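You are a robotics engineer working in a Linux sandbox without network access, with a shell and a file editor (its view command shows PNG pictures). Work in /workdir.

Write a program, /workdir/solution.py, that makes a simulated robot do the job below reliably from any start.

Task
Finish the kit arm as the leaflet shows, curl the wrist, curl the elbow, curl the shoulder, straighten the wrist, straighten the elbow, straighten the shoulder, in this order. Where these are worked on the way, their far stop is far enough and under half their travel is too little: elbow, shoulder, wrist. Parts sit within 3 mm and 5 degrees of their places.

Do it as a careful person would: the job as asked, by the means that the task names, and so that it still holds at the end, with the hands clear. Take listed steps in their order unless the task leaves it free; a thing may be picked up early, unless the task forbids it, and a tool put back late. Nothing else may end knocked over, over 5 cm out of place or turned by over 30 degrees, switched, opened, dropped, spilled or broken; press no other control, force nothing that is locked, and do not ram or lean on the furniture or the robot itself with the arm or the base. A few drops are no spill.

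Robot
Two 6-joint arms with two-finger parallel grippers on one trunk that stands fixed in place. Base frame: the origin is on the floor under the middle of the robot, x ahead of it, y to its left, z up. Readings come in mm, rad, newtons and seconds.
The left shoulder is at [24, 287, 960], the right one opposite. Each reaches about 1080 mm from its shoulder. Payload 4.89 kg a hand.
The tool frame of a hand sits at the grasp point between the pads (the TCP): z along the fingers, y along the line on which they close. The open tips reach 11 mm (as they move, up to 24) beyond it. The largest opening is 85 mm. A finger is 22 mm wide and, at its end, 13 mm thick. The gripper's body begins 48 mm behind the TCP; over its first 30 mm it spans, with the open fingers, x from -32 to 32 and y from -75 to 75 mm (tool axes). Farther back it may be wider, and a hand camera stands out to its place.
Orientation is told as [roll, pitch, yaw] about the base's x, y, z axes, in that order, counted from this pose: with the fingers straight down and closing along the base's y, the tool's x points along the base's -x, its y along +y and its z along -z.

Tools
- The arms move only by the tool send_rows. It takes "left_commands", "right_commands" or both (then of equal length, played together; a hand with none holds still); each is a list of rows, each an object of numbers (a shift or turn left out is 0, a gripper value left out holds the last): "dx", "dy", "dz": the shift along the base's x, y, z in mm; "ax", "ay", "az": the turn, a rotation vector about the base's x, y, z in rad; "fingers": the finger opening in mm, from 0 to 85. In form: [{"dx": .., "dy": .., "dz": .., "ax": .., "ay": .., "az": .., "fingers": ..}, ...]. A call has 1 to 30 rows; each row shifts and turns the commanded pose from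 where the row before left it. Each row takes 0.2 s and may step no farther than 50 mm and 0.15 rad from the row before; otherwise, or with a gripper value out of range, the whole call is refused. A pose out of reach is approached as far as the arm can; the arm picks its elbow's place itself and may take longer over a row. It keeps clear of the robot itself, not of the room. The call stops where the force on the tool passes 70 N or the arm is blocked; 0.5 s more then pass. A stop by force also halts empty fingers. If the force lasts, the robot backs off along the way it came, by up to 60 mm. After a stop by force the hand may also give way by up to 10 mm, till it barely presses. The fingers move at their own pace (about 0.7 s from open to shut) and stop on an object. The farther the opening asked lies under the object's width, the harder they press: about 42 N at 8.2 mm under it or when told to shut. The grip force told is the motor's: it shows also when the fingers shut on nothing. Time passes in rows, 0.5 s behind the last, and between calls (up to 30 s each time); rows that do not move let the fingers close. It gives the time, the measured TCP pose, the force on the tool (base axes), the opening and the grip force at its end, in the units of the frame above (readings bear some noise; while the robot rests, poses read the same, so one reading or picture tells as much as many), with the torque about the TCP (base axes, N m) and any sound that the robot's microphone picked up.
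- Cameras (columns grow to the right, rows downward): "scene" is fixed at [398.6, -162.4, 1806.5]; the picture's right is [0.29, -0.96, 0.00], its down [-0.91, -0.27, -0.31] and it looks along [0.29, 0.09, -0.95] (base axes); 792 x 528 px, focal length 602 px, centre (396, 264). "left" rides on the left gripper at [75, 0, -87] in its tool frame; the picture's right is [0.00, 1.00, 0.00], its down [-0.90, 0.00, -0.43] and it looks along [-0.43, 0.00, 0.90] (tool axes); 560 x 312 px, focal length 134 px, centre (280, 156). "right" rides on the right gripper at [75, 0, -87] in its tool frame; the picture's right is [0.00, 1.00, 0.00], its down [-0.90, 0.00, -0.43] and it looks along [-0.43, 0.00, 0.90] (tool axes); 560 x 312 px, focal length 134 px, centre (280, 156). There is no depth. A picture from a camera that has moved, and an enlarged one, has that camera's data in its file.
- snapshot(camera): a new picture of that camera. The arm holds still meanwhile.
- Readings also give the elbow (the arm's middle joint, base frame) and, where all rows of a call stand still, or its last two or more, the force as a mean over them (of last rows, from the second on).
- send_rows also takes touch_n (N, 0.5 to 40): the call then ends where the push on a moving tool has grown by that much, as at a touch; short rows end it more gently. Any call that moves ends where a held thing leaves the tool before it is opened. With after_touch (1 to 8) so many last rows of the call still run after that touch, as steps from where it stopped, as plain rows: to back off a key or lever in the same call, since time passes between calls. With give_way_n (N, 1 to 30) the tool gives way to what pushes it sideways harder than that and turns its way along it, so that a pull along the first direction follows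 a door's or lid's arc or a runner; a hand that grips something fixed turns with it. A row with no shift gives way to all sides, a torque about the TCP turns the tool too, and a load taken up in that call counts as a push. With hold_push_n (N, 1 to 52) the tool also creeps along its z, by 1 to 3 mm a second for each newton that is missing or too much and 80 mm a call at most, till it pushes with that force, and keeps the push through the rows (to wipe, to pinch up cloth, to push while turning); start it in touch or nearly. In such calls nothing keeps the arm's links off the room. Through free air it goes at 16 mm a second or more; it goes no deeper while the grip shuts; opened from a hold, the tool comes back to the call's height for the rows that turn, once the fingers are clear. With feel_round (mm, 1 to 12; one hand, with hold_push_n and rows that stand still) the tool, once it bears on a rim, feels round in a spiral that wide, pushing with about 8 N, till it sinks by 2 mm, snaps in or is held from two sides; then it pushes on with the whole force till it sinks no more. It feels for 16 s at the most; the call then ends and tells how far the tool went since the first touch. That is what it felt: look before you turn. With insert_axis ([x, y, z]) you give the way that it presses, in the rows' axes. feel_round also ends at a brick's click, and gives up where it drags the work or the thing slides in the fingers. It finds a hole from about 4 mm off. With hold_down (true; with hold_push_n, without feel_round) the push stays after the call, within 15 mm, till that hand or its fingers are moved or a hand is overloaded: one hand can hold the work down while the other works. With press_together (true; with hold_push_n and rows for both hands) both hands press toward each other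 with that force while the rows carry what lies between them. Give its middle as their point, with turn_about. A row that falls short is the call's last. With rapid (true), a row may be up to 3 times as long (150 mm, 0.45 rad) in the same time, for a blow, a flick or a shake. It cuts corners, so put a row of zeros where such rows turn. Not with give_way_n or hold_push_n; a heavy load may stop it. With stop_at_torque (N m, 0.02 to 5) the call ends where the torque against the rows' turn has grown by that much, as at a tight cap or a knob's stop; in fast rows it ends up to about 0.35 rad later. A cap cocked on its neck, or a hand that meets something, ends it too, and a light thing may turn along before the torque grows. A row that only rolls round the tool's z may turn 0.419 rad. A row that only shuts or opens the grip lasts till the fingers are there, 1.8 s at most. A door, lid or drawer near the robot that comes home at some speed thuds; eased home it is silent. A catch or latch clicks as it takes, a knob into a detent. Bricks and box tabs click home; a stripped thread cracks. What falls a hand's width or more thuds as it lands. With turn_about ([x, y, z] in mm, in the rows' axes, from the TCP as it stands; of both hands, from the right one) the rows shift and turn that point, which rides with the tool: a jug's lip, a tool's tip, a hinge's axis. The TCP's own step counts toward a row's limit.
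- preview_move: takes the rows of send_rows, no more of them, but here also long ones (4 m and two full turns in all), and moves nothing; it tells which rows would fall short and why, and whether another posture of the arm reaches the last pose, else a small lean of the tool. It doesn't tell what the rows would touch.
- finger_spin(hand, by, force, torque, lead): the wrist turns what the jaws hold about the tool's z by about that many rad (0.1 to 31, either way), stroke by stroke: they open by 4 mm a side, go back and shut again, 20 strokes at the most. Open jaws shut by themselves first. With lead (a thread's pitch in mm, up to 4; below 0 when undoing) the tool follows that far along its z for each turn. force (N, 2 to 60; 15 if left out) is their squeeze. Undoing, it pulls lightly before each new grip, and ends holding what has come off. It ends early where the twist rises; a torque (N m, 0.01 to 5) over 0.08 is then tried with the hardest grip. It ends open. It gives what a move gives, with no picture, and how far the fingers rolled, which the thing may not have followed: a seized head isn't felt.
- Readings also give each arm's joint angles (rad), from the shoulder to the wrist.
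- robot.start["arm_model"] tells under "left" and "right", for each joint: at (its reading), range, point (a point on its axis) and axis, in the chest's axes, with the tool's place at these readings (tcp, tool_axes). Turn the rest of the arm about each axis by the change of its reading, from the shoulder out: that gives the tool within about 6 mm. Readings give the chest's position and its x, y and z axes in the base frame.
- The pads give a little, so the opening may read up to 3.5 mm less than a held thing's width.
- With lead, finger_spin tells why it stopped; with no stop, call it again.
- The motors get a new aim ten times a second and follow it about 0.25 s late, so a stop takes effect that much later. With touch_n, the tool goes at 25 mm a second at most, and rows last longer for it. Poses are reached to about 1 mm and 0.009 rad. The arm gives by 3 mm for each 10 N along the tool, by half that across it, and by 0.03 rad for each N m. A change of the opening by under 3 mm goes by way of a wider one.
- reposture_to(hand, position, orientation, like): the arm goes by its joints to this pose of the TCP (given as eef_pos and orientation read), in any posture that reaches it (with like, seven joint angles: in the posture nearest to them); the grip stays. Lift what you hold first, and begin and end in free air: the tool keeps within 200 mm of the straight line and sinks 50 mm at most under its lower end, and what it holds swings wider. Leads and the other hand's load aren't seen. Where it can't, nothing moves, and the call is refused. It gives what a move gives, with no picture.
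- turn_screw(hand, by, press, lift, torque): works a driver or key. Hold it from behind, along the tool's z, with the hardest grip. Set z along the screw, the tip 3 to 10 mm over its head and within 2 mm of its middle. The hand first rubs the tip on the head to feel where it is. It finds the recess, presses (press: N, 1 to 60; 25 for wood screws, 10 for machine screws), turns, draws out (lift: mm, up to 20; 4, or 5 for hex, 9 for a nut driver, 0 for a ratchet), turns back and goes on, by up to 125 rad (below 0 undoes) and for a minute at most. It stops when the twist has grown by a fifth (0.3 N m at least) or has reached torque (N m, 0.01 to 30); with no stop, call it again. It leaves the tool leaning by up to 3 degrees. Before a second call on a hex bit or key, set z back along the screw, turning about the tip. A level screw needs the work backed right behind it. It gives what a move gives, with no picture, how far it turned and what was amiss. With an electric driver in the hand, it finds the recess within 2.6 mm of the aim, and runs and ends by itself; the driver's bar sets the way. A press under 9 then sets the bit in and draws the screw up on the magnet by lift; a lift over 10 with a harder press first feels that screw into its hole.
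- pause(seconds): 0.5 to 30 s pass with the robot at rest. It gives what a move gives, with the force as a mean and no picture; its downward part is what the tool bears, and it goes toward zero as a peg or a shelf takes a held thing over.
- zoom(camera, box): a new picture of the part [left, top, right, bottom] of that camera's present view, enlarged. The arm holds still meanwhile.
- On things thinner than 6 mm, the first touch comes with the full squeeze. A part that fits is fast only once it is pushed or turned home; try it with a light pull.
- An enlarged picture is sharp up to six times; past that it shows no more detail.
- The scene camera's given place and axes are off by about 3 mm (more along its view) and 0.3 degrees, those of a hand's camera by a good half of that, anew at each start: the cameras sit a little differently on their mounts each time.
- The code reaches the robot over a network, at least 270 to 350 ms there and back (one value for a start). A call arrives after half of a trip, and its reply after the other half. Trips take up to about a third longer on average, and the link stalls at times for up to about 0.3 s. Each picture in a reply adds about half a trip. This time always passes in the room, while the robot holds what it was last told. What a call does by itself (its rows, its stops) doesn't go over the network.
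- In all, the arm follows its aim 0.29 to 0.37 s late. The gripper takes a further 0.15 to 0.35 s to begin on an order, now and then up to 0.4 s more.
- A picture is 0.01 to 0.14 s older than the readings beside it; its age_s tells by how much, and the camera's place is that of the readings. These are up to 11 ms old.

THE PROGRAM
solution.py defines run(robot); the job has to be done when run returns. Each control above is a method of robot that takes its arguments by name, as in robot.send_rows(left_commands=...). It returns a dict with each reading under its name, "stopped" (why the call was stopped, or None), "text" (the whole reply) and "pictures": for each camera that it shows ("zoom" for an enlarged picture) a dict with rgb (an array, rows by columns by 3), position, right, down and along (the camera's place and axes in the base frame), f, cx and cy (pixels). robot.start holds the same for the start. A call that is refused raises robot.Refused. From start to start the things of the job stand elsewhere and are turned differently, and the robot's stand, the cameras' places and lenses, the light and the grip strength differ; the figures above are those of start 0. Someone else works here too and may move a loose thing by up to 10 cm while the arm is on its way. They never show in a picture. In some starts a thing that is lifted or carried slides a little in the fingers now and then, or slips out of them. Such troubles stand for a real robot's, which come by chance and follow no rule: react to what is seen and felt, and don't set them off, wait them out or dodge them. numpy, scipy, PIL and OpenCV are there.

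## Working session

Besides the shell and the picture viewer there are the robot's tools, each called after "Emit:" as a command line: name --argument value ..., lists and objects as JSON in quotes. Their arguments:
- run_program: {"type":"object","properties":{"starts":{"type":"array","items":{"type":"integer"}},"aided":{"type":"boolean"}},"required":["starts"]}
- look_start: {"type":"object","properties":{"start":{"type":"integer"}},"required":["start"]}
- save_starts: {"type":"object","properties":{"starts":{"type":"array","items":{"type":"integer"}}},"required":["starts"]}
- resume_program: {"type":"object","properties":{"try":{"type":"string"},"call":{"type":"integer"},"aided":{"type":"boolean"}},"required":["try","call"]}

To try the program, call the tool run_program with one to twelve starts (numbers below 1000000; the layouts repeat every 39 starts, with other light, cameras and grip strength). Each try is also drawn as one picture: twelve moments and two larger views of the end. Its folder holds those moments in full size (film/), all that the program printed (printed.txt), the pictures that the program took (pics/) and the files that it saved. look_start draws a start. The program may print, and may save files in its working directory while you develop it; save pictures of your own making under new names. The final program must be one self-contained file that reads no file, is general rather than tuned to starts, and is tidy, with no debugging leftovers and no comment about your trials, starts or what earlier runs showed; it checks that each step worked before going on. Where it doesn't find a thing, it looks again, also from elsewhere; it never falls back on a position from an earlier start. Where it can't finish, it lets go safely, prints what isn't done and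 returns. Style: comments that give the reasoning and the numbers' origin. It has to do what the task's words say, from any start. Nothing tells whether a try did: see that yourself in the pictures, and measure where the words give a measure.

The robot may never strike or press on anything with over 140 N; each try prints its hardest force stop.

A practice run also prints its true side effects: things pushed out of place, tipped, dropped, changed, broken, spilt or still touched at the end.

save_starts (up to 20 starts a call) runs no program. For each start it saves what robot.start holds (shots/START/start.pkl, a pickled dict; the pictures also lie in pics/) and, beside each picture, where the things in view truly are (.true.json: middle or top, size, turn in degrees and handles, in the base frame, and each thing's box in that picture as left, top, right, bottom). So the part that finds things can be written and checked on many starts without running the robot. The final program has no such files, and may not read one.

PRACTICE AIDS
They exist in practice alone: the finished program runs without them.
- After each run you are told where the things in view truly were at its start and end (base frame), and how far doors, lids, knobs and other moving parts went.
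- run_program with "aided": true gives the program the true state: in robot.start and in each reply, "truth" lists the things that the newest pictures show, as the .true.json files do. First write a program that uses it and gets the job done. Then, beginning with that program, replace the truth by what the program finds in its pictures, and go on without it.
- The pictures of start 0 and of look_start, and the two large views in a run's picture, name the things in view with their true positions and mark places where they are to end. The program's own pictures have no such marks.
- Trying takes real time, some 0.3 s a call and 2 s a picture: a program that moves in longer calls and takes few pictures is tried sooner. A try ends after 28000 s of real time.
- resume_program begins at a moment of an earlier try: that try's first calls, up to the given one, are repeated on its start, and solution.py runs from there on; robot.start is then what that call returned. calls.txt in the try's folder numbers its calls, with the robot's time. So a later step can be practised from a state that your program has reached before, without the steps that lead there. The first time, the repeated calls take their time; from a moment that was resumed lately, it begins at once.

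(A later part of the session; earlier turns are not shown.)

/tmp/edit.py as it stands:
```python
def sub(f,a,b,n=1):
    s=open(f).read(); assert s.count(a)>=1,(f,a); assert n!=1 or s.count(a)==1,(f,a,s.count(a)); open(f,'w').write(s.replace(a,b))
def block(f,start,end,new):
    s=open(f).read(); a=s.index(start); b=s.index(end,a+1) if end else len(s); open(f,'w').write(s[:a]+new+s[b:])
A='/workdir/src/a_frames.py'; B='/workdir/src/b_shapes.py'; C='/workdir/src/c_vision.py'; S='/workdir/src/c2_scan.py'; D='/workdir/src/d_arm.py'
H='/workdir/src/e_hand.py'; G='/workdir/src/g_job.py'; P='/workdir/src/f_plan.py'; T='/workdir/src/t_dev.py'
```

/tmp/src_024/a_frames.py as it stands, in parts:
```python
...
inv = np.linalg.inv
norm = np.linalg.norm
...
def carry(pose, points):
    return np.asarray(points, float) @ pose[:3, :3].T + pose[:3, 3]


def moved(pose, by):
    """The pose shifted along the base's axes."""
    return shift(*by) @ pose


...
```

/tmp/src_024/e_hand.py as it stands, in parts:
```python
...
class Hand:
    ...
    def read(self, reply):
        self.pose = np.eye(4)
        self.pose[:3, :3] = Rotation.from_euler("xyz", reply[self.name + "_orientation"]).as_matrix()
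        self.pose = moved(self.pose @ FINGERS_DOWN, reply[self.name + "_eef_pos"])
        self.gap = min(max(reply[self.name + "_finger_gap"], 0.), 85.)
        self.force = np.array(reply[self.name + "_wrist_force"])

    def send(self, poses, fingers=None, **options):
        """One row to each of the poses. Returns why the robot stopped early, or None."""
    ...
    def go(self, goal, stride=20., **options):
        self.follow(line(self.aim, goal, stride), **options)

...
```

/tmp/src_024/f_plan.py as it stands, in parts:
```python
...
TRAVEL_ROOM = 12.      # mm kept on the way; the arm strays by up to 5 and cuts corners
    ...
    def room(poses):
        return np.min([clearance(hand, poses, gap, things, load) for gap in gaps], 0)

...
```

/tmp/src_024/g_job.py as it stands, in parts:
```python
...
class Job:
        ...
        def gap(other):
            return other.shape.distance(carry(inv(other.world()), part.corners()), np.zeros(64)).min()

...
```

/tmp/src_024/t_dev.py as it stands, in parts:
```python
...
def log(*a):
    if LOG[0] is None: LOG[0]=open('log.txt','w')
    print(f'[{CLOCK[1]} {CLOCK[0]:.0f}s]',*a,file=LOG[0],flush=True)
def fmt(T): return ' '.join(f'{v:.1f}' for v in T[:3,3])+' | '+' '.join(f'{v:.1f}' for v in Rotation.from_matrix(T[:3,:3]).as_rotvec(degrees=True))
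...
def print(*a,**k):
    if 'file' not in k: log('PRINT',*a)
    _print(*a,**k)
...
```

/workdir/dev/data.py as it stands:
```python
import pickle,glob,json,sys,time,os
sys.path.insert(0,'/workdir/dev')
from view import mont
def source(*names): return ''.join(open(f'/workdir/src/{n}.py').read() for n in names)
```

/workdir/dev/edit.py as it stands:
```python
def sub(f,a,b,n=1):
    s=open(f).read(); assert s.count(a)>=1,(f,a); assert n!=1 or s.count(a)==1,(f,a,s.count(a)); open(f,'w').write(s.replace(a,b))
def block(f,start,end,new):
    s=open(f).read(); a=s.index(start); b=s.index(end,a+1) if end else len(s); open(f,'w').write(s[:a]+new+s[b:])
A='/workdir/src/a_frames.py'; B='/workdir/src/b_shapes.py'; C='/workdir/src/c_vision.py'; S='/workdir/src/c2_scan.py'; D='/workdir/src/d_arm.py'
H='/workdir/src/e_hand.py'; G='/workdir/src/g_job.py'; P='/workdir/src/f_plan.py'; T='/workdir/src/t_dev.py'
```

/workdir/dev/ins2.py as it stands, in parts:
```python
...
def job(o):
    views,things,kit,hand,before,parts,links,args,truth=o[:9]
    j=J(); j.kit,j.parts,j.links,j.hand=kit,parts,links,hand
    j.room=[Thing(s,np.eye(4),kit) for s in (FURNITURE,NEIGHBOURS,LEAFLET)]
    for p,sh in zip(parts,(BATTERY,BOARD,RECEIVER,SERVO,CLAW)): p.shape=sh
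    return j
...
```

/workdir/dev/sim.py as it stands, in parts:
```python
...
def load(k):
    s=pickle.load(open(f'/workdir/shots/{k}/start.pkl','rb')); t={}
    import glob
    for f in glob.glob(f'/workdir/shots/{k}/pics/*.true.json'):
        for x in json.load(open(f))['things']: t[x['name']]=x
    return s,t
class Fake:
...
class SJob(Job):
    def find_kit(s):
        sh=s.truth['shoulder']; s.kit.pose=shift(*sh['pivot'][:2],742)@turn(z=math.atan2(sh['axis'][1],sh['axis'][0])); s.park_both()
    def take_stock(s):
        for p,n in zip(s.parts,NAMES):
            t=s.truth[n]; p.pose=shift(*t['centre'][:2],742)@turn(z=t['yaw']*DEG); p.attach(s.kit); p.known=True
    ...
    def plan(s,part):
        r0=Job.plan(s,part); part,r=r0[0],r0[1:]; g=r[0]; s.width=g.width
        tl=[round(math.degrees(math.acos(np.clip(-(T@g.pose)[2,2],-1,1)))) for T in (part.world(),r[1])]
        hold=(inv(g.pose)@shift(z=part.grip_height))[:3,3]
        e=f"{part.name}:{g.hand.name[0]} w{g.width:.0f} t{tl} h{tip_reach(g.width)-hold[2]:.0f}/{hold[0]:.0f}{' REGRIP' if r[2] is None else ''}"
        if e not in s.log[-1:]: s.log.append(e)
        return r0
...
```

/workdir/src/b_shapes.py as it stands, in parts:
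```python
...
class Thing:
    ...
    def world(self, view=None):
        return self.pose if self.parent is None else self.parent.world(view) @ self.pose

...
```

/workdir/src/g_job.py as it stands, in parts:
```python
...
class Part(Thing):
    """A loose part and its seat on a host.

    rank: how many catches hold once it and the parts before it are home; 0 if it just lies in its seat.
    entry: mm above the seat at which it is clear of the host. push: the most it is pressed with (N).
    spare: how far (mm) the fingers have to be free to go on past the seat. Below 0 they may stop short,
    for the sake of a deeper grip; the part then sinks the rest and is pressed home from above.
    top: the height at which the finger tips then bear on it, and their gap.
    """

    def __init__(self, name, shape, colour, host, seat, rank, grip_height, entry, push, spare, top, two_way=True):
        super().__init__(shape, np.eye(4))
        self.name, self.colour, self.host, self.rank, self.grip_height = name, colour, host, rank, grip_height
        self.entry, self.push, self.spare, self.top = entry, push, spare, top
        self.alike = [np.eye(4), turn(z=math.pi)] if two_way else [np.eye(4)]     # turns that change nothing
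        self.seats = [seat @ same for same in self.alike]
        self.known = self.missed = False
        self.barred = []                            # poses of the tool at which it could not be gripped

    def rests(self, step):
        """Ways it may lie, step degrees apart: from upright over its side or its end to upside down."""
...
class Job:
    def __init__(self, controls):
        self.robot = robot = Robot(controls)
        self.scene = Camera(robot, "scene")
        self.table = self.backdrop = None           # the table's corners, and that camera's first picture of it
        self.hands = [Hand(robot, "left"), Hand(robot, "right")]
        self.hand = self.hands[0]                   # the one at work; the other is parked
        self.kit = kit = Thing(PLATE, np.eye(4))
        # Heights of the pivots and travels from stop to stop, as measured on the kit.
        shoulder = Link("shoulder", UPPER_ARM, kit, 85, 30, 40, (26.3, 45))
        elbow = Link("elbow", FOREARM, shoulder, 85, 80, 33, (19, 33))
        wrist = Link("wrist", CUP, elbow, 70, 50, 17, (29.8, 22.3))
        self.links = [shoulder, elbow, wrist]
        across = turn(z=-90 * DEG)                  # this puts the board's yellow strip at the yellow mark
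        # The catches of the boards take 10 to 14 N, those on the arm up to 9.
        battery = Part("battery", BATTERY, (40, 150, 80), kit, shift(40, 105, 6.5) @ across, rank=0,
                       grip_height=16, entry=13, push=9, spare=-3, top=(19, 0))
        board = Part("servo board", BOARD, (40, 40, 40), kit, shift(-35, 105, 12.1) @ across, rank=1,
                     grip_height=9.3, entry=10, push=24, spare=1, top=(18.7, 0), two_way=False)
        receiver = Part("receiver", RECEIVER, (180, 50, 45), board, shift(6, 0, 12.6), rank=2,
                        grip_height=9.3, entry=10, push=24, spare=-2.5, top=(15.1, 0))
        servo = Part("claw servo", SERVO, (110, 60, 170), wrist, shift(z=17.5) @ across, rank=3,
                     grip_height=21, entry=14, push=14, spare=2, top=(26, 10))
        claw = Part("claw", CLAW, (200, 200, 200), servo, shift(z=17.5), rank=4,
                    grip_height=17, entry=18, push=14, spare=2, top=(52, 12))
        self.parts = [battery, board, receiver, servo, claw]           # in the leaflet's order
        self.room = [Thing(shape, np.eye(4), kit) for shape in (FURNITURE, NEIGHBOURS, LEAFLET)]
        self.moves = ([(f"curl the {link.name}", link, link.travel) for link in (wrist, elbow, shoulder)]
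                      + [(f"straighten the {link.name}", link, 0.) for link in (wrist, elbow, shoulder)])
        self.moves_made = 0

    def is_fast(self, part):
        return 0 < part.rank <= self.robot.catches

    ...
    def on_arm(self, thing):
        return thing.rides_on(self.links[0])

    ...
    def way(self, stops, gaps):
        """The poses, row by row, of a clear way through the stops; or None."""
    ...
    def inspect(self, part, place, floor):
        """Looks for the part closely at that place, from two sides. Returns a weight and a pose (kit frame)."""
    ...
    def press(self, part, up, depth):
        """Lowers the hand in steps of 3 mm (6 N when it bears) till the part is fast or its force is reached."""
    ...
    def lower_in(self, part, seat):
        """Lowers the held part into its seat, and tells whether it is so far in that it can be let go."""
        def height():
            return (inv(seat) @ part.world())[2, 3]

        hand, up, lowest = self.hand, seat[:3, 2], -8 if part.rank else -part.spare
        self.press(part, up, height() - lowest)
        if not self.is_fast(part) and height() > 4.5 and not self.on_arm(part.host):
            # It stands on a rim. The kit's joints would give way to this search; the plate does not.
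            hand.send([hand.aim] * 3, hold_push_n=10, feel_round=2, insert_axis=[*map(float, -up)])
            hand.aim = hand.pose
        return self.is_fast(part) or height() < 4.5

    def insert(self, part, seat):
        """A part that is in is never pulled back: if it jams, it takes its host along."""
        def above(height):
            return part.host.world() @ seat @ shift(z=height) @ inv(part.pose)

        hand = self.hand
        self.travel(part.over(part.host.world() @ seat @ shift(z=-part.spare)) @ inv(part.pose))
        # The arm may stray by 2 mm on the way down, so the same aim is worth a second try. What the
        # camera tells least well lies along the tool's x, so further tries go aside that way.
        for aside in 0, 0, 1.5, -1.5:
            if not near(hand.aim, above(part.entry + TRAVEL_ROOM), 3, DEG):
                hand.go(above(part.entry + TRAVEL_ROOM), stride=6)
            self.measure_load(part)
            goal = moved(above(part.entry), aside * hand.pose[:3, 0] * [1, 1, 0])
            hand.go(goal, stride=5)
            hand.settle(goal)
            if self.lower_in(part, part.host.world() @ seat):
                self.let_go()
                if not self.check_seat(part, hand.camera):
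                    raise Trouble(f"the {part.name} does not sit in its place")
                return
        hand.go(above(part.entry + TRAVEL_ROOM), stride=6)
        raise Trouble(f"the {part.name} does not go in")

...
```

```bash
cd /workdir; export OMP_NUM_THREADS=1 OPENBLAS_NUM_THREADS=1; sed -n 1,200p dev/sim.py | cut -c1-200 | head -70; cat > /tmp/t1.py <<'E'
__name__='x'
exec(open('/workdir/dev/ins2.py').read())
o=load('/workdir/runs/024_start28/snap_203_inspect.pkl'); j=job(o); part,place,floor=o[7]
vs=iter(o[0])
class Cam:
    def look(s,*a): return next(vs)
j.stand_before=lambda *a,**k:Cam()
w,pose=j.inspect(part,place,floor); print(w/norm(part.shape.size),fmt(pose),carry(pose,part.shape.box).min(0),carry(pose,part.shape.box).max(0))
pickle.dump(pose,open('/tmp/pose28.pkl','wb'))
E
python /tmp/t1.py
```

```text
"""offline planner test: perfect robot, vision replaced by truth"""
import pickle,sys,json,time,warnings
warnings.simplefilter('ignore')
sys.path.insert(0,'/workdir/dev')
from data import source
exec(source('a_frames','b_shapes','c_vision','c2_scan','d_arm','e_hand','f_plan','g_job'))
NAMES=['green battery pack','black servo board','red receiver stick','purple claw servo','white claw']
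def load(k):
    s=pickle.load(open(f'/workdir/shots/{k}/start.pkl','rb')); t={}
    import glob
    for f in glob.glob(f'/workdir/shots/{k}/pics/*.true.json'):
        for x in json.load(open(f))['things']: t[x['name']]=x
    return s,t
class Fake:
    class Refused(Exception): pass
    def __init__(s,start):
        s.start=start; s.r=dict(start); s.t=0; s.calls=0; s.job=None; s.minroom=9
    def send_rows(s,left_commands=None,right_commands=None,**o):
        n='left' if left_commands else 'right'; rows=left_commands or right_commands
        assert len(rows)<=30
        R=Rotation.from_euler('xyz',s.r[n+'_orientation']); p=np.array(s.r[n+'_eef_pos'],float); r=dict(s.r); qs=[]
        for w in rows:
            d=np.array([w['dx'],w['dy'],w['dz']]); a=np.array([w['ax'],w['ay'],w['az']])
            assert norm(d)<=50 and norm(a)<=.15,(d,a)
            p=p+d; R=Rotation.from_rotvec(a)*R
            T=np.eye(4); T[:3,:3]=R.as_matrix(); T=moved(T@FINGERS_DOWN,p); qs.append(posture(1 if n=='left' else -1,T)[0][0])
            if 'fingers' in w: r[n+'_finger_gap']=max(w['fingers'],s.job.width)
            s.t+=max(.2,norm(d)/25 if 'touch_n' in o else 0)
        qs=np.array(qs)
        if joint_room(qs).min()<-.05: print('  !! joint limit',[f.name for f in __import__('traceback').extract_stack()][-7:-1],joint_room(qs).round(2),joint_room(qs).min(),qs[joint_room(qs).argmin()]
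        if len(qs)>1 and abs(np.diff(qs,axis=0)).max()>.45: print('  !! joint jump',abs(np.diff(qs,axis=0)).max(0).round(2))
        s.t+=1; s.calls+=1
        r[n+'_eef_pos']=p; r[n+'_orientation']=R.as_euler('xyz'); r['stopped']=None; r['text']=''; s.r=r; return r
class SJob(Job):
    def find_kit(s):
        sh=s.truth['shoulder']; s.kit.pose=shift(*sh['pivot'][:2],742)@turn(z=math.atan2(sh['axis'][1],sh['axis'][0])); s.park_both()
    def take_stock(s):
        for p,n in zip(s.parts,NAMES):
            t=s.truth[n]; p.pose=shift(*t['centre'][:2],742)@turn(z=t['yaw']*DEG); p.attach(s.kit); p.known=True
    def survey(s):
        for distance, heading in (300, 0), (190, 70 * DEG), (190, -70 * DEG):
            s.stand_before([-10, 85, 10], distance, heading, same_hand=True)
        s.hand.kit_pose=s.kit.pose
    def confirm(s,p): return True
    def measure_load(s,*a): pass
    def lower_in(s,part,seat):
        s.hand.go(seat@shift(z=max(0,-part.spare))@inv(part.pose)); s.robot.catches=max(s.robot.catches,part.rank); return True
    def check_seat(s,part,cam):
        part.pose, part.parent = nearest(part.seats, inv(part.host.world()) @ part.world()), part.host; part.known=True; return True
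    def measure_arm(s):
        riders = [thing for thing in s.seen() if thing.rides_on(s.links[0])]
        points = np.vstack([thing.corners() for thing in riders])
        middle = carry(inv(s.kit.pose), (points.min(0) + points.max(0)) / 2)
        s.stand_before(middle, 300, lean=45 * DEG)
    def plan(s,part):
        r0=Job.plan(s,part); part,r=r0[0],r0[1:]; g=r[0]; s.width=g.width
        tl=[round(math.degrees(math.acos(np.clip(-(T@g.pose)[2,2],-1,1)))) for T in (part.world(),r[1])]
        hold=(inv(g.pose)@shift(z=part.grip_height))[:3,3]
        e=f"{part.name}:{g.hand.name[0]} w{g.width:.0f} t{tl} h{tip_reach(g.width)-hold[2]:.0f}/{hold[0]:.0f}{' REGRIP' if r[2] is None else ''}"
        if e not in s.log[-1:]: s.log.append(e)
        return r0
    def set_down(s,part,goal):
        s.travel(part.over(goal)@inv(part.pose)); s.hand.go(goal@inv(part.pose)); s.let_go()
_route=route
def route(*a):
    t=time.time(); r=_route(*a); t=time.time()-t
    if not r or t>8: print(f'  route {t:.1f}s',r and [T[:3,3].round().tolist() for T in r],'' if r else [T[:3,3].round().tolist() for T in a[1:3]])
    return r
_pb=plan_bend
def plan_bend(hands,link,goal,things):
9.789310514015414 120.5 165.5 17.4 | 64.60 72.16 -64.60 [110.94698376 112.73322888   0.20818462] [135.76213422 166.53281448  34.5081847 ]
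```

View /workdir/runs/024_start28/ov_045.jpg

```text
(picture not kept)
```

```bash
cd /workdir; export OMP_NUM_THREADS=1 OPENBLAS_NUM_THREADS=1; ls shots | sort -n | tr '\n' ' '; cat > /tmp/t2.py <<'E'
__name__='x'
exec(open('/workdir/dev/sim.py').read())
pose=pickle.load(open('/tmp/pose28.pkl','rb'))
for k in (0,1,2,3,4,5):
  for sh in (0,30.7):
    st,t=load(k); rb=Fake(st); JOB=j=SJob(rb); rb.job=j; j.truth=t; j.log=[]; j.width=0
    j.find_kit(); j.take_stock()
    for h in j.hands: h.kit_pose=j.kit.pose
    for p in j.parts[:4]: p.pose,p.parent=p.seats[0],p.host
    j.robot.catches=3; p=j.parts[4]; p.pose=pose; j.room[-1].pose[0,3]=sh; t0=time.time()
    try:
        p,g,goal,seat=Job.plan(j,p); print(k,sh,fmt(j.kit.pose) if 0 else j.kit.pose[:2,3].round(),g.hand.name,g.width,(inv(j.kit.pose)@p.world()@g.pose)[:3,2].round(2),round(goal[2,2],2),round(time.time()-t0))
    except Trouble as e: print(k,sh,j.kit.pose[:2,3].round(),e,round(time.time()-t0))
E
timeout 560 python /tmp/t2.py
```

```text
0 1 2 3 4 5 6 7 8 9 10 11 12 13 14 15 16 17 18 19 39 40 41 42 43 44 45 46 47 48 0 0 [808. -50.] there is no way to grip the claw 3
0 30.7 [808. -50.] left 52.0 [ 0.17  0.02 -0.98] -0.0 4
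1 0 [571. -76.] there is no way to grip the claw 6
1 30.7 [571. -76.] left 52.0 [ 0.17  0.02 -0.98] -0.0 7
2 0 [642.  -6.] there is no way to grip the claw 5
2 30.7 [642.  -6.] left 52.0 [ 0.17  0.02 -0.98] -0.0 6
3 0 [677.  30.] there is no way to grip the claw 5
3 30.7 [677.  30.] left 52.0 [ 0.34  0.04 -0.94] -0.0 5
4 0 [ 819. -112.] there is no way to grip the claw 1
4 30.7 [ 819. -112.] left 52.0 [ 0.76  0.08 -0.64] -0.0 1
5 0 [642.  -6.] there is no way to grip the claw 5
5 30.7 [642.  -6.] left 52.0 [ 0.17  0.02 -0.98] -0.0 6
```

```bash
cd /workdir; cat > /tmp/e3.py <<'E'
import sys; sys.path.insert(0,'/workdir/dev')
from edit import *
sub(G,'''        self.press(part, up, height() - lowest)
        if not self.is_fast(part) and height() > 4.5 and not self.on_arm(part.host):
            # It stands on a rim. The kit's joints would give way to this search; the plate does not.
            hand.send([hand.aim] * 3, hold_push_n=10, feel_round=2, insert_axis=[*map(float, -up)])
            hand.aim = hand.pose
        return self.is_fast(part) or height() < 4.5
''','''        self.press(part, up, height() - lowest)
        if self.on_arm(part.host):                   # on a rim it stands 4 to 8 mm high, and would fall off
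            return self.is_fast(part) or height() < 2.5
        if not self.is_fast(part) and height() > 4.5:
            # It stands on a rim. The kit's joints would give way to this search; the plate does not.
            hand.send([hand.aim] * 3, hold_push_n=10, feel_round=2, insert_axis=[*map(float, -up)])
            hand.aim = hand.pose
        return self.is_fast(part) or height() < 4.5
''')
sub(G,'''        # The arm may stray by 2 mm on the way down, so the same aim is worth a second try. What the
        # camera tells least well lies along the tool's x, so further tries go aside that way.
        for aside in 0, 0, 1.5, -1.5:
''','''        # A miss on the kit's arm bends its wrist, so that has to be measured anew before another try.
        for _ in range(1 if self.on_arm(part.host) else 4):
''')
sub(G,'''            goal = moved(above(part.entry), aside * hand.pose[:3, 0] * [1, 1, 0])
''','''            # The hand may stray by 2 mm on the way down, so the same aim is worth a second try. What the
            # camera tells least well lies along the tool's x, so further tries go aside that way.
            aside = (0, 0, 1.5, -1.5)[part.jams % 4] - part.bias
            goal = moved(above(part.entry), aside * hand.pose[:3, 0] * [1, 1, 0])
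''')
sub(G,'''                return
        hand.go(above(part.entry + TRAVEL_ROOM), stride=6)
''','''                return
            part.jams += 1
        hand.go(above(part.entry + TRAVEL_ROOM), stride=6)
''')
sub(G,'''    top: the height at which the finger tips then bear on it, and their gap.
    """

    def __init__(self, name, shape, colour, host, seat, rank, grip_height, entry, push, spare, top, two_way=True):
''','''    top: the height at which the finger tips then bear on it, and their gap.
    bias: by how much (mm, along the tool's x) a hand's camera misjudges the way from it to its seat.
    """

    def __init__(self, name, shape, colour, host, seat, rank, grip_height, entry, push, spare, top, bias=0., two_way=True):
''')
sub(G,'''        self.entry, self.push, self.spare, self.top = entry, push, spare, top
''','''        self.entry, self.push, self.spare, self.top, self.bias = entry, push, spare, top, bias
''')
sub(G,'''        self.barred = [] ''','''        self.jams = 0                               # how often it has not gone in
        self.barred = [] ''')
sub(G,"spare=-3, top=(19, 0))","spare=-3, top=(19, 0), bias=.5)")
sub(G,"spare=2, top=(26, 10))","spare=2, top=(26, 10), bias=.5)")
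sub(G,"spare=2, top=(52, 12))","spare=2, top=(52, 12), bias=1.)")
E
python /tmp/e3.py; export OMP_NUM_THREADS=1 OPENBLAS_NUM_THREADS=1; python dev/ml2.py 3 | cut -c1-170
```

```text
-2.3 020_start80/snap_116 l [-0. -1.] rel [0.7 0.2] believed [-0.  -2.1] end [ 0.5 -1.5] [0.4, 0.4, -0.0]  
-1.9 022_start174/snap_260 l [-0.  1.] rel [ 0.5 -0.1] believed [-1.1 -2. ] end [ 0.1 -1.3] [0.3, 0.1, 0.2] F [ 1. -0.  5.] T [-0.06  0.01] 
-1.7 019_start55/snap_192 l [-0.9  0. ] rel [0.8 0.4] believed [ 0.1 -1.3] end [ 0.5 -0.7] [0.0, -0.1, 0.3] F [1. 0. 3.] T [-0.03 -0.03] 
-1.6 024_start28/snap_100 l [ 0. -1.] rel [-0.4  0.6] believed [-0.6 -1.1] end [ 0.1 -0.5] [0.2, 0.4, 0.1]  
-1.6 024_start20/snap_115 l [-0. -1.] rel [0.1 1.6] believed [-1.2 -0. ] end [0.2 0.2] [-0.3, 0.3, 0.2]  
-1.3 022_start163/snap_102 l [-0. -1.] rel [1.  0.5] believed [-0.2 -0.8] end [ 0.7 -0.9] [0.2, 0.2, 0.1] F [4. 0. 9.] T [ 0.06 -0.12] 
-1.3 022_start167/snap_242 r [-0. -1.] rel [0. 1.] believed [-0.  -0.3] end [-0.4  0.2] [0.0, -0.1, 0.7]  
-1.1 021_start118/snap_255 l [0. 1.] rel [-1.2  0.4] believed [-0.1 -0.7] end [-0.2 -1. ] [0.2, -0.6, 1.1]  
-1.0 020_start90/snap_164 r [ 0. -1.] rel [0.2 1.2] believed [0.3 0.2] end [0.  0.1] [-0.0, 0.4, -0.0]  
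-1.0 021_start121/snap_234 r [-0.  1.] rel [ 0.3 -0.1] believed [ 0.5 -1.1] end [-0.2 -1.1] [-0.5, 0.5, 0.3]  
-1.0 022_start170/snap_169 l [-0. -1.] rel [0.2 1.4] believed [-0.8  0.4] end [ 0.4 -0.3] [0.7, 0.1, -0.3]  
-0.9 019_start50/snap_311 r [ 0. -1.] rel [-0.2  1.1] believed [0.1 0.2] end [ 0.1 -0.1] [-0.0, 0.2, 0.0]  
-0.7 024_start24/snap_096 l [-0. -1.] rel [0.3 1.1] believed [0.5 0.4] end [-0.3 -0.3] [0.1, 0.4, -0.1]  
-0.7 023_start201/snap_187 r [0. 1.] rel [-0.1 -0.2] believed [-0.3 -0.9] end [ 0.3 -0.4] [-0.3, 0.6, -0.3]  
-0.7 021_start130/snap_102 l [-0. -1.] rel [0.2 1. ] believed [1.3 0.4] end [0.3 0.9] [-0.3, 0.3, -0.1]  
-0.6 023_start202/snap_206 l [-0. -1.] rel [0.2 1. ] believed [0.5 0.5] end [0.1 1. ] [0.1, 0.3, -0.2]  
-0.5 022_start156/snap_381 r [-0.  1.] rel [-0.2 -0.3] believed [-0.9 -0.8] end [-0.1 -1.2] [-0.4, 0.4, 0.2]  
-0.4 023_start208/snap_186 l [-0. -1.] rel [0.4 0.6] believed [0.7 0.2] end [0.5 0.5] [-0.1, 0.3, -0.1]  
-0.3 021_start125/snap_406 l [0. 1.] rel [0.5 0.1] believed [ 0.4 -0.3] end [ 0.3 -0.5] [-0.2, 0.4, -0.4]  
-0.3 020_start86/snap_321 l [-0.  1.] rel [-0.7  0.3] believed [0.2 0. ] end [ 0.  -0.1] [-0.2, 0.5, -0.9]  
-0.3 019_start48/snap_726 l [-0. -1.] rel [0.6 0. ] believed [ 1.1 -0.2] end [ 0.3 -0.3] [-0.2, 0.4, 0.3]  
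-0.3 020_start44/snap_095 l [0. 1.] rel [0.1 0.7] believed [0.2 0.5] end [0.1 0.5] [-0.2, 0.0, -0.2]  
-0.3 023_start203/snap_145 l [-0.  1.] rel [0.5 0.2] believed [-1. -0.] end [-0.4 -0.2] [-0.0, 0.1, -0.3]  
-0.0 024_start21/snap_117 l [0. 1.] rel [ 0.3 -1. ] believed [-0.5 -1.1] end [-0.5 -1.2] [0.2, -0.1, 0.5]  
-0.0 019_start47/snap_148 l [0. 1.] rel [-0.4  0.4] believed [-0.2  0.4] end [-0.4  0. ] [0.1, 0.4, -0.9]  
-0.0 021_start126/snap_244 r [-0. -1.] rel [-0.4  0.1] believed [-0.6  0.1] end [-0.2  0.1] [-0.1, 0.3, 0.1]  
0.1 023_start204/snap_096 l [-0.  1.] rel [-0.3 -0.1] believed [-0.1 -0.1] end [-0.  -0.8] [-0.0, 0.2, -0.4]  
0.1 019_start45/snap_378 r [-0.  1.] rel [ 0.5 -0.6] believed [-0.  -0.5] end [ 0.2 -0.3] [-0.2, 0.4, -0.4]  
0.1 021_start123/snap_179 r [-0.  1.] rel [ 0.1 -0.3] believed [ 0.2 -0.2] end [ 0.  -0.9] [0.1, 0.3, -0.4]  
0.2 023_start213/snap_241 l [0. 1.] rel [-0.   0.1] believed [0.1 0.3] end [ 0.2 -0.1] [-0.3, 0.4, -0.5]  
0.3 024_start23/snap_122 l [-0.  1.] rel [-0.1  0.1] believed [-0.8  0.3] end [ 0.1 -0.2] [0.0, 0.1, -0.4]  
0.3 020_start97/snap_200 l [-0.  1.] rel [ 0.5 -1. ] believed [-0.4 -0.6] end [-0. -1.] [-0.1, 0.0, 0.5]  
0.3 021_start134/snap_233 r [0. 1.] rel [-0.5 -0.4] believed [ 0.4 -0.1] end [ 0.2 -0.8] [-0.2, 0.2, 0.1]  
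0.3 022_start172/snap_209 l [-0.9 -0. ] rel [ 0.8 -0.4] believed [-0.  -0.1] end [ 1.  -0.5] [-0.1, 0.1, 0.1] F [1. 0. 5.] T [ 0.01 -0.09] 
0.3 022_start159/snap_109 l [-0.  1.] rel [-0.7 -0. ] believed [-0.   0.3] end [0.3 0.2] [0.4, 0.1, -0.5]  
0.4 021_start136/snap_237 r [-0.  1.] rel [0.4 0.1] believed [0.5 0.4] end [-0.2 -0.4] [-0.2, 0.3, -0.3]  
0.4 020_start53/snap_296 l [-0.  1.] rel [-0.4 -0.4] believed [-0.5  0. ] end [-0.1 -0.3] [-0.3, 0.5, -0.5]  
0.4 019_start41/snap_185 l [0. 1.] rel [-0.1 -0.8] believed [-1.1 -0.3] end [-0.4 -0.3] [-0.1, 0.1, -0.4]  
0.5 023_start195/snap_133 r [-0. -1.] rel [-0.3 -0. ] believed [-0.2  0.4] end [0.2 0.5] [-0.2, 0.1, -0.1]  
0.5 023_start196/snap_169 l [0. 1.] rel [-0.5 -0.5] believed [-1.1 -0. ] end [-0.5 -1.3] [0.1, -0.4, 0.7]  
0.8 024_start27/snap_102 l [0. 1.] rel [ 0.3 -0.8] believed [-0.  -0.1] end [-0.1 -0.6] [0.3, -0.2, -0.5]  
0.8 024_start26/snap_149 l [-0.  1.] rel [ 0.1 -0.3] believed [0.3 0.5] end [-0.2 -0. ] [0.5, -0.0, -0.7] F [-1. -1.  5.] T [0.01 0.06] 
0.8 020_start95/snap_207 r [-0.  1.] rel [ 0.2 -0.7] believed [-0.8  0.2] end [-0.3 -0.5] [-0.4, 0.3, -0.4]  
0.9 024_start22/snap_094 l [0. 1.] rel [ 0.1 -0.6] believed [-0.4  0.3] end [-0.6 -0. ] [-0.2, -0.1, 0.6]  
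0.9 024_start25/snap_107 l [0. 1.] rel [-0.6 -0.6] believed [0.1 0.3] end [-0.  -0.4] [-0.1, -0.1, 0.1]  
1.0 020_start85/snap_164 l [-0.  1.] rel [-0.  -0.8] believed [1.4 0.1] end [ 0.  -0.3] [-0.1, 0.2, -0.6]  
1.0 022_start168/snap_245 r [-0.  1.] rel [ 0.1 -0.7] believed [-0.3  0.3] end [ 0.2 -0.2] [-0.3, 0.3, -0.4]  
1.5 020_start81/snap_250 l [-0.  1.] rel [-0.5 -0.7] believed [0.8 0.8] end [0. 0.] [-0.1, -0.1, -0.3] F [-1. -1.  6.] T [-0.04  0.01] 
1.6 020_start52/snap_507 l [-0.  1.] rel [-0.9 -1.2] believed [-0.4  0.4] end [-1.1 -0.6] [0.0, -0.1, -0.4] F [ 0. -2.  4.] T [ 0.02 -0.02] 
1.7 021_start122/snap_237 l [-0.  1.] rel [-0.  -0.9] believed [0.  0.8] end [ 0.2 -0.4] [0.2, -0.4, -0.2] F [ 0. -1.  5.] T [ 0.01 -0.01] 
```

```bash
cd /workdir; cat > src/t_miss.py <<'E'
_insert=Job.insert
def insert(s,part,seat):
    b=part.bias
    if part.rank>2 and not getattr(part,'spoilt',0) and RND.random()<(.75 if part.rank==4 else .5):
        part.spoilt=1; part.bias=b+RND.choice((-4.5,-4.5,4.5)); log('TEST MISS',part.name,part.bias)
    try: _insert(s,part,seat)
    finally: part.bias=b
Job.insert=insert
E
cat dev/build.sh; dev/build.sh t_dev.py t_miss.py; python -c "import ast;ast.parse(open('solution.py').read())"; python dev/sim.py "range(1)" 2>&1 | tail -3
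```

```text
#!/bin/bash
cd /workdir/src; cat a_frames.py b_shapes.py c_vision.py c2_scan.py d_arm.py e_hand.py f_plan.py g_job.py "$@" > ../solution.py
== 0 [808.0, -50.0, 827.0] [1.0, 0.0, 0.0]
   battery:l w37 t[10, 10] h7/-0; servo board:r w46 t[10, 10] h4/-0 REGRIP; servo board:r w46 t[0, 0] h7/0; receiver:r w16 t[0, 0] h5/0; claw servo:r w12 t[10, 10] h7/-0; claw:r w19 t[10, 10] h7/-0; wr:r w30 50; el:r w19 80; sh:r w26 30; wr:r w22 0; el:r w33 0; sh:r w26 0
   robot 354s calls 130 cpu 18
```

Emit:
run_program --starts '[262,251,243,261,237,254,259,245]' --aided true

```text
start 262: the program ran to its end; ended at 581 s after 267 calls; force stops 0; side effects: none; picture: runs/025_start262/film.png
truly, at the start (base frame, mm): green battery pack middle [373.0, -77.0, 751.0], turned 43.0 degrees; black servo board middle [562.0, 124.0, 751.0], turned -44.0 degrees; red receiver stick middle [347.0, -152.0, 750.0], turned -51.0 degrees; purple claw servo middle [743.0, 128.0, 758.0], turned -31.0 degrees; white claw middle [520.0, -155.0, 769.0], turned 177.0 degrees; wrist middle [607.0, -41.0, 997.0], turned to 0.0 degrees (shut 0.0, open 50.0); elbow middle [607.0, -41.0, 948.0], turned to 0.0 degrees (shut 0.0, open 80.0); shoulder middle [607.0, -41.0, 872.0], turned to 0.0 degrees (shut 0.0, open 30.0); kit arm leaflet middle [733.0, -243.0, 875.0], turned -135.0 degrees
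truly, at the end (base frame, mm): green battery pack middle [709.0, 5.0, 757.0], turned -135.0 degrees; black servo board middle [656.0, 58.0, 763.0], turned -135.0 degrees; red receiver stick middle [652.0, 54.0, 775.0], turned -135.0 degrees; purple claw servo middle [606.0, -42.0, 1015.0], turned 45.0 degrees; white claw middle [606.0, -42.0, 1043.0], turned 45.0 degrees; wrist middle [606.0, -41.0, 997.0], turned to 0.8 degrees (shut 0.0, open 50.0); elbow middle [607.0, -41.0, 948.0], turned to 0.1 degrees (shut 0.0, open 80.0); shoulder middle [607.0, -41.0, 872.0], turned to 0.0 degrees (shut 0.0, open 30.0)
truly, parts that move: wrist turns from 0 (shut) to 50 (open) degrees: 0 at the start, 0 to 50 on the way, 0.8 at the end; elbow turns from 0 (shut) to 80 (open) degrees: 0 at the start, 0 to 80 on the way, 0.1 at the end; shoulder turns from 0 (shut) to 30 (open) degrees: 0 at the start, 0 to 29.4 on the way, 0 at the end
the claw does not go in
done

start 251: the program ran to its end; ended at 3281 s after 804 calls; force stops 0; side effects: none; picture: runs/025_start251/film.png
truly, at the start (base frame, mm): green battery pack middle [563.0, -161.0, 751.0], turned 36.0 degrees; black servo board middle [570.0, 104.0, 751.0], turned 129.0 degrees; red receiver stick middle [741.0, -277.0, 751.0], turned 169.0 degrees; purple claw servo middle [558.0, -233.0, 758.0], turned 108.0 degrees; white claw middle [735.0, -228.0, 769.0], turned -91.0 degrees; wrist middle [708.0, -50.0, 997.0], turned to 0.0 degrees (shut 0.0, open 50.0); elbow middle [708.0, -50.0, 948.0], turned to 0.0 degrees (shut 0.0, open 80.0); shoulder middle [708.0, -50.0, 872.0], turned to 0.0 degrees (shut 0.0, open 30.0)
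truly, at the end (base frame, mm): green battery pack middle [748.0, 55.0, 757.0], turned 90.0 degrees; black servo board middle [673.0, 55.0, 763.0], turned -90.0 degrees; red receiver stick middle [673.0, 49.0, 774.0], turned 91.0 degrees; purple claw servo middle [708.0, -50.0, 1015.0], turned -89.0 degrees; white claw middle [911.0, 209.0, 751.0], turned 147.0 degrees; wrist middle [708.0, -50.0, 997.0], turned to -0.0 degrees (shut 0.0, open 50.0); elbow middle [708.0, -50.0, 948.0], turned to -0.0 degrees (shut 0.0, open 80.0); shoulder middle [708.0, -50.0, 872.0], turned to -0.0 degrees (shut 0.0, open 30.0)
truly, parts that move: wrist turns from 0 (shut) to 50 (open) degrees: 0 at the start, 0 to 6.9 on the way, -0 at the end; elbow turns from 0 (shut) to 80 (open) degrees: 0 at the start, 0 to 0.1 on the way, -0 at the end; shoulder turns from 0 (shut) to 30 (open) degrees: 0 at the start, 0 to 0.1 on the way, -0 at the end
the left hand was stopped: stopped in row 30 (left hand): the held thing left the tool; the commanded pose is now the measured one
the right hand was stopped: stopped in row 14 (right hand): the held thing left the tool; the commanded pose is now the measured one
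the claw servo does not go in
the claw does not sit in its place
the claw is not to be seen
the claw is not to be seen
the claw is not to be seen
the claw is not to be seen
the claw is not to be seen
stopped: the kit could not be finished
not done: fit the claw, curl the wrist, curl the elbow, curl the shoulder, straighten the wrist, straighten the elbow, straighten the shoulder

start 243: the program ran to its end; ended at 628 s after 282 calls; force stops 0; side effects: none; picture: runs/025_start243/film.png
truly, at the start (base frame, mm): green battery pack middle [404.0, -58.0, 751.0], turned -58.0 degrees; black servo board middle [442.0, 219.0, 751.0], turned 65.0 degrees; red receiver stick middle [411.0, -184.0, 750.0], turned 122.0 degrees; purple claw servo middle [390.0, -248.0, 758.0], turned 101.0 degrees; white claw middle [478.0, -112.0, 768.0], turned -89.0 degrees; wrist middle [558.0, 0.0, 997.0], turned to 0.0 degrees (shut 0.0, open 50.0); elbow middle [558.0, 0.0, 948.0], turned to 0.0 degrees (shut 0.0, open 80.0); shoulder middle [558.0, 0.0, 872.0], turned to 0.0 degrees (shut 0.0, open 30.0); blue micro servo middle [583.0, 291.0, 758.0], turned -90.0 degrees; yellow pinion middle [643.0, 291.0, 749.0], turned -90.0 degrees; limit switch module middle [583.0, 353.0, 755.0], turned -90.0 degrees; purple hand wheel middle [643.0, 353.0, 752.0], turned -90.0 degrees; red thumb nut middle [523.0, 291.0, 748.0], turned 90.0 degrees; flanged rod bearing middle [463.0, 291.0, 760.0], turned -90.0 degrees; red thumb nut middle [523.0, 353.0, 748.0], turned 90.0 degrees; kit arm leaflet middle [765.0, 36.0, 875.0], turned -91.0 degrees
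truly, at the end (base frame, mm): green battery pack middle [598.0, 105.0, 757.0], turned -90.0 degrees; black servo board middle [523.0, 105.0, 763.0], turned -90.0 degrees; red receiver stick middle [523.0, 98.0, 774.0], turned 90.0 degrees; purple claw servo middle [558.0, -4.0, 1015.0], turned -90.0 degrees; white claw middle [558.0, -5.0, 1043.0], turned -90.0 degrees; wrist middle [558.0, -3.0, 997.0], turned to 0.8 degrees (shut 0.0, open 50.0); elbow middle [558.0, -1.0, 948.0], turned to 1.8 degrees (shut 0.0, open 80.0); shoulder middle [558.0, 0.0, 872.0], turned to 0.0 degrees (shut 0.0, open 30.0)
truly, parts that move: wrist turns from 0 (shut) to 50 (open) degrees: 0 at the start, 0 to 50 on the way, 0.8 at the end; elbow turns from 0 (shut) to 80 (open) degrees: 0 at the start, 0 to 80 on the way, 1.8 at the end; shoulder turns from 0 (shut) to 30 (open) degrees: 0 at the start, 0 to 30 on the way, 0 at the end
the left hand was stopped: stopped in row 11 (left hand): the held thing left the tool; the commanded pose is now the measured one
the claw does not go in
done

start 261: the program ran to its end; ended at 572 s after 255 calls; force stops 0; side effects: none; picture: runs/025_start261/film.png
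truly, at the start (base frame, mm): green battery pack middle [676.0, 208.0, 751.0], turned 51.0 degrees; black servo board middle [567.0, 116.0, 751.0], turned -176.0 degrees; red receiver stick middle [374.0, -59.0, 750.0], turned -167.0 degrees; purple claw servo middle [481.0, -100.0, 759.0], turned -146.0 degrees; white claw middle [474.0, 7.0, 768.0], turned -103.0 degrees; wrist middle [642.0, -6.0, 997.0], turned to 0.0 degrees (shut 0.0, open 50.0); elbow middle [642.0, -6.0, 948.0], turned to 0.0 degrees (shut 0.0, open 80.0); shoulder middle [642.0, -6.0, 872.0], turned to 0.0 degrees (shut 0.0, open 30.0)
truly, at the end (base frame, mm): green battery pack middle [745.0, 40.0, 757.0], turned -135.0 degrees; black servo board middle [692.0, 93.0, 763.0], turned -135.0 degrees; red receiver stick middle [688.0, 89.0, 775.0], turned -135.0 degrees; purple claw servo middle [640.0, -8.0, 1015.0], turned -135.0 degrees; white claw middle [639.0, -8.0, 1043.0], turned -135.0 degrees; wrist middle [640.0, -7.0, 997.0], turned to 1.1 degrees (shut 0.0, open 50.0); elbow middle [641.0, -7.0, 948.0], turned to 0.1 degrees (shut 0.0, open 80.0); shoulder middle [642.0, -6.0, 872.0], turned to 0.6 degrees (shut 0.0, open 30.0)
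truly, parts that move: wrist turns from 0 (shut) to 50 (open) degrees: 0 at the start, 0 to 50 on the way, 1.1 at the end; elbow turns from 0 (shut) to 80 (open) degrees: 0 at the start, 0 to 80 on the way, 0.1 at the end; shoulder turns from 0 (shut) to 30 (open) degrees: 0 at the start, 0 to 30 on the way, 0.6 at the end
the kit does not look as it should
the claw does not go in
done

start 237: the program ran to its end; ended at 616 s after 261 calls; force stops 0; side effects: none; picture: runs/025_start237/film.png
truly, at the start (base frame, mm): green battery pack middle [521.0, 86.0, 751.0], turned 161.0 degrees; black servo board middle [619.0, 150.0, 751.0], turned -140.0 degrees; red receiver stick middle [687.0, 288.0, 750.0], turned 43.0 degrees; purple claw servo middle [538.0, 154.0, 758.0], turned 96.0 degrees; white claw middle [542.0, -42.0, 769.0], turned 175.0 degrees; wrist middle [677.0, 30.0, 997.0], turned to 0.0 degrees (shut 0.0, open 50.0); elbow middle [677.0, 30.0, 948.0], turned to 0.0 degrees (shut 0.0, open 80.0); shoulder middle [677.0, 30.0, 872.0], turned to 0.0 degrees (shut 0.0, open 30.0)
truly, at the end (base frame, mm): green battery pack middle [780.0, 76.0, 757.0], turned -135.0 degrees; black servo board middle [727.0, 129.0, 763.0], turned -135.0 degrees; red receiver stick middle [723.0, 124.0, 775.0], turned -135.0 degrees; purple claw servo middle [677.0, 29.0, 1015.0], turned 45.0 degrees; white claw middle [677.0, 29.0, 1043.0], turned -134.0 degrees; wrist middle [677.0, 29.0, 997.0], turned to 0.8 degrees (shut 0.0, open 50.0); elbow middle [677.0, 30.0, 948.0], turned to 0.1 degrees (shut 0.0, open 80.0); shoulder middle [677.0, 30.0, 872.0], turned to 0.0 degrees (shut 0.0, open 30.0)
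truly, parts that move: wrist turns from 0 (shut) to 50 (open) degrees: 0 at the start, 0 to 50 on the way, 0.8 at the end; elbow turns from 0 (shut) to 80 (open) degrees: 0 at the start, 0 to 80 on the way, 0.1 at the end; shoulder turns from 0 (shut) to 30 (open) degrees: 0 at the start, 0 to 30 on the way, 0 at the end
the fingers did not close on the servo board
the claw does not go in
done

start 254: the program ran to its end; ended at 1058 s after 506 calls; force stops 0; side effects: none; picture: runs/025_start254/film.png
truly, at the start (base frame, mm): green battery pack middle [396.0, 2.0, 751.0], turned 137.0 degrees; black servo board middle [655.0, 284.0, 751.0], turned 11.0 degrees; red receiver stick middle [495.0, -37.0, 751.0], turned 64.0 degrees; purple claw servo middle [319.0, -18.0, 758.0], turned 146.0 degrees; white claw middle [457.0, -129.0, 769.0], turned 106.0 degrees; wrist middle [607.0, 30.0, 997.0], turned to 0.0 degrees (shut 0.0, open 50.0); elbow middle [607.0, 30.0, 948.0], turned to 0.0 degrees (shut 0.0, open 80.0); shoulder middle [607.0, 30.0, 872.0], turned to 0.0 degrees (shut 0.0, open 30.0)
truly, at the end (base frame, mm): green battery pack middle [710.0, 76.0, 757.0], turned 45.0 degrees; black servo board middle [656.0, 128.0, 763.0], turned -135.0 degrees; red receiver stick middle [652.0, 124.0, 774.0], turned -135.0 degrees; purple claw servo middle [439.0, -89.0, 749.0], turned -40.0 degrees; white claw middle [457.0, -129.0, 769.0], turned 106.0 degrees; wrist middle [607.0, 30.0, 997.0], turned to 0.0 degrees (shut 0.0, open 50.0); elbow middle [607.0, 30.0, 948.0], turned to 0.0 degrees (shut 0.0, open 80.0); shoulder middle [607.0, 30.0, 872.0], turned to 0.0 degrees (shut 0.0, open 30.0)
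truly, parts that move: wrist turns from 0 (shut) to 50 (open) degrees: 0 at the start, 0 to 0 on the way, 0 at the end; elbow turns from 0 (shut) to 80 (open) degrees: 0 at the start, 0 to 0 on the way, 0 at the end; shoulder turns from 0 (shut) to 30 (open) degrees: 0 at the start, 0 to 0 on the way, 0 at the end
the receiver does not sit in its place
there is no way to grip the receiver
the receiver does not sit in its place
the claw servo does not hang in the fingers as it should
the claw servo does not hang in the fingers as it should
the claw servo does not hang in the fingers as it should
the claw servo does not hang in the fingers as it should
the left hand was stopped: stopped in row 14 (left hand): the held thing left the tool; the commanded pose is now the measured one
the claw servo does not hang in the fingers as it should
the left hand was stopped: stopped in row 11 (left hand): the held thing left the tool; the commanded pose is now the measured one
stopped: the kit could not be finished
not done: fit the claw servo, fit the claw, curl the wrist, curl the elbow, curl the shoulder, straighten the wrist, straighten the elbow, straighten the shoulder

start 259: the program ran to its end; ended at 522 s after 249 calls; force stops 0; side effects: none; picture: runs/025_start259/film.png
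truly, at the start (base frame, mm): green battery pack middle [545.0, -58.0, 752.0], turned -172.0 degrees; black servo board middle [619.0, 200.0, 751.0], turned 121.0 degrees; red receiver stick middle [798.0, 231.0, 750.0], turned -9.0 degrees; purple claw servo middle [585.0, 76.0, 758.0], turned -75.0 degrees; white claw middle [507.0, 41.0, 768.0], turned -53.0 degrees; wrist middle [677.0, 30.0, 997.0], turned to 0.0 degrees (shut 0.0, open 50.0); elbow middle [677.0, 30.0, 948.0], turned to 0.0 degrees (shut 0.0, open 80.0); shoulder middle [677.0, 30.0, 872.0], turned to 0.0 degrees (shut 0.0, open 30.0); kit arm leaflet middle [822.0, -156.0, 875.0], turned -135.0 degrees
truly, at the end (base frame, mm): green battery pack middle [780.0, 76.0, 757.0], turned 45.0 degrees; black servo board middle [727.0, 129.0, 763.0], turned -135.0 degrees; red receiver stick middle [723.0, 125.0, 774.0], turned -136.0 degrees; purple claw servo middle [677.0, 29.0, 1015.0], turned -135.0 degrees; white claw middle [677.0, 29.0, 1043.0], turned -135.0 degrees; wrist middle [677.0, 29.0, 997.0], turned to 0.8 degrees (shut 0.0, open 50.0); elbow middle [677.0, 30.0, 948.0], turned to 0.1 degrees (shut 0.0, open 80.0); shoulder middle [677.0, 30.0, 872.0], turned to 0.0 degrees (shut 0.0, open 30.0)
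truly, parts that move: wrist turns from 0 (shut) to 50 (open) degrees: 0 at the start, 0 to 50 on the way, 0.8 at the end; elbow turns from 0 (shut) to 80 (open) degrees: 0 at the start, 0 to 80 on the way, 0.1 at the end; shoulder turns from 0 (shut) to 30 (open) degrees: 0 at the start, 0 to 30 on the way, 0 at the end
the claw servo does not sit in its place
done

start 245: the program ran to its end; ended at 848 s after 368 calls; force stops 0; side effects: none; picture: runs/025_start245/film.png
truly, at the start (base frame, mm): green battery pack middle [720.0, 67.0, 751.0], turned -67.0 degrees; black servo board middle [975.0, 105.0, 751.0], turned -5.0 degrees; red receiver stick middle [668.0, -184.0, 751.0], turned 12.0 degrees; purple claw servo middle [616.0, -51.0, 758.0], turned 151.0 degrees; white claw middle [669.0, -18.0, 768.0], turned 176.0 degrees; wrist middle [819.0, -41.0, 997.0], turned to 0.0 degrees (shut 0.0, open 50.0); elbow middle [819.0, -41.0, 948.0], turned to 0.0 degrees (shut 0.0, open 80.0); shoulder middle [819.0, -41.0, 872.0], turned to 0.0 degrees (shut 0.0, open 30.0)
truly, at the end (base frame, mm): green battery pack middle [921.0, 5.0, 757.0], turned -135.0 degrees; black servo board middle [868.0, 58.0, 763.0], turned -135.0 degrees; red receiver stick middle [864.0, 54.0, 774.0], turned -135.0 degrees; purple claw servo middle [818.0, -42.0, 1015.0], turned -135.0 degrees; white claw middle [818.0, -42.0, 1043.0], turned 45.0 degrees; wrist middle [819.0, -42.0, 997.0], turned to 1.1 degrees (shut 0.0, open 50.0); elbow middle [819.0, -41.0, 948.0], turned to 0.1 degrees (shut 0.0, open 80.0); shoulder middle [819.0, -41.0, 872.0], turned to 0.0 degrees (shut 0.0, open 30.0)
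truly, parts that move: wrist turns from 0 (shut) to 50 (open) degrees: 0 at the start, 0 to 50 on the way, 1.1 at the end; elbow turns from 0 (shut) to 80 (open) degrees: 0 at the start, 0 to 80 on the way, 0.1 at the end; shoulder turns from 0 (shut) to 30 (open) degrees: 0 at the start, 0 to 30 on the way, 0 at the end
the battery did not come up
the claw servo does not go in
the claw does not go in
done
```

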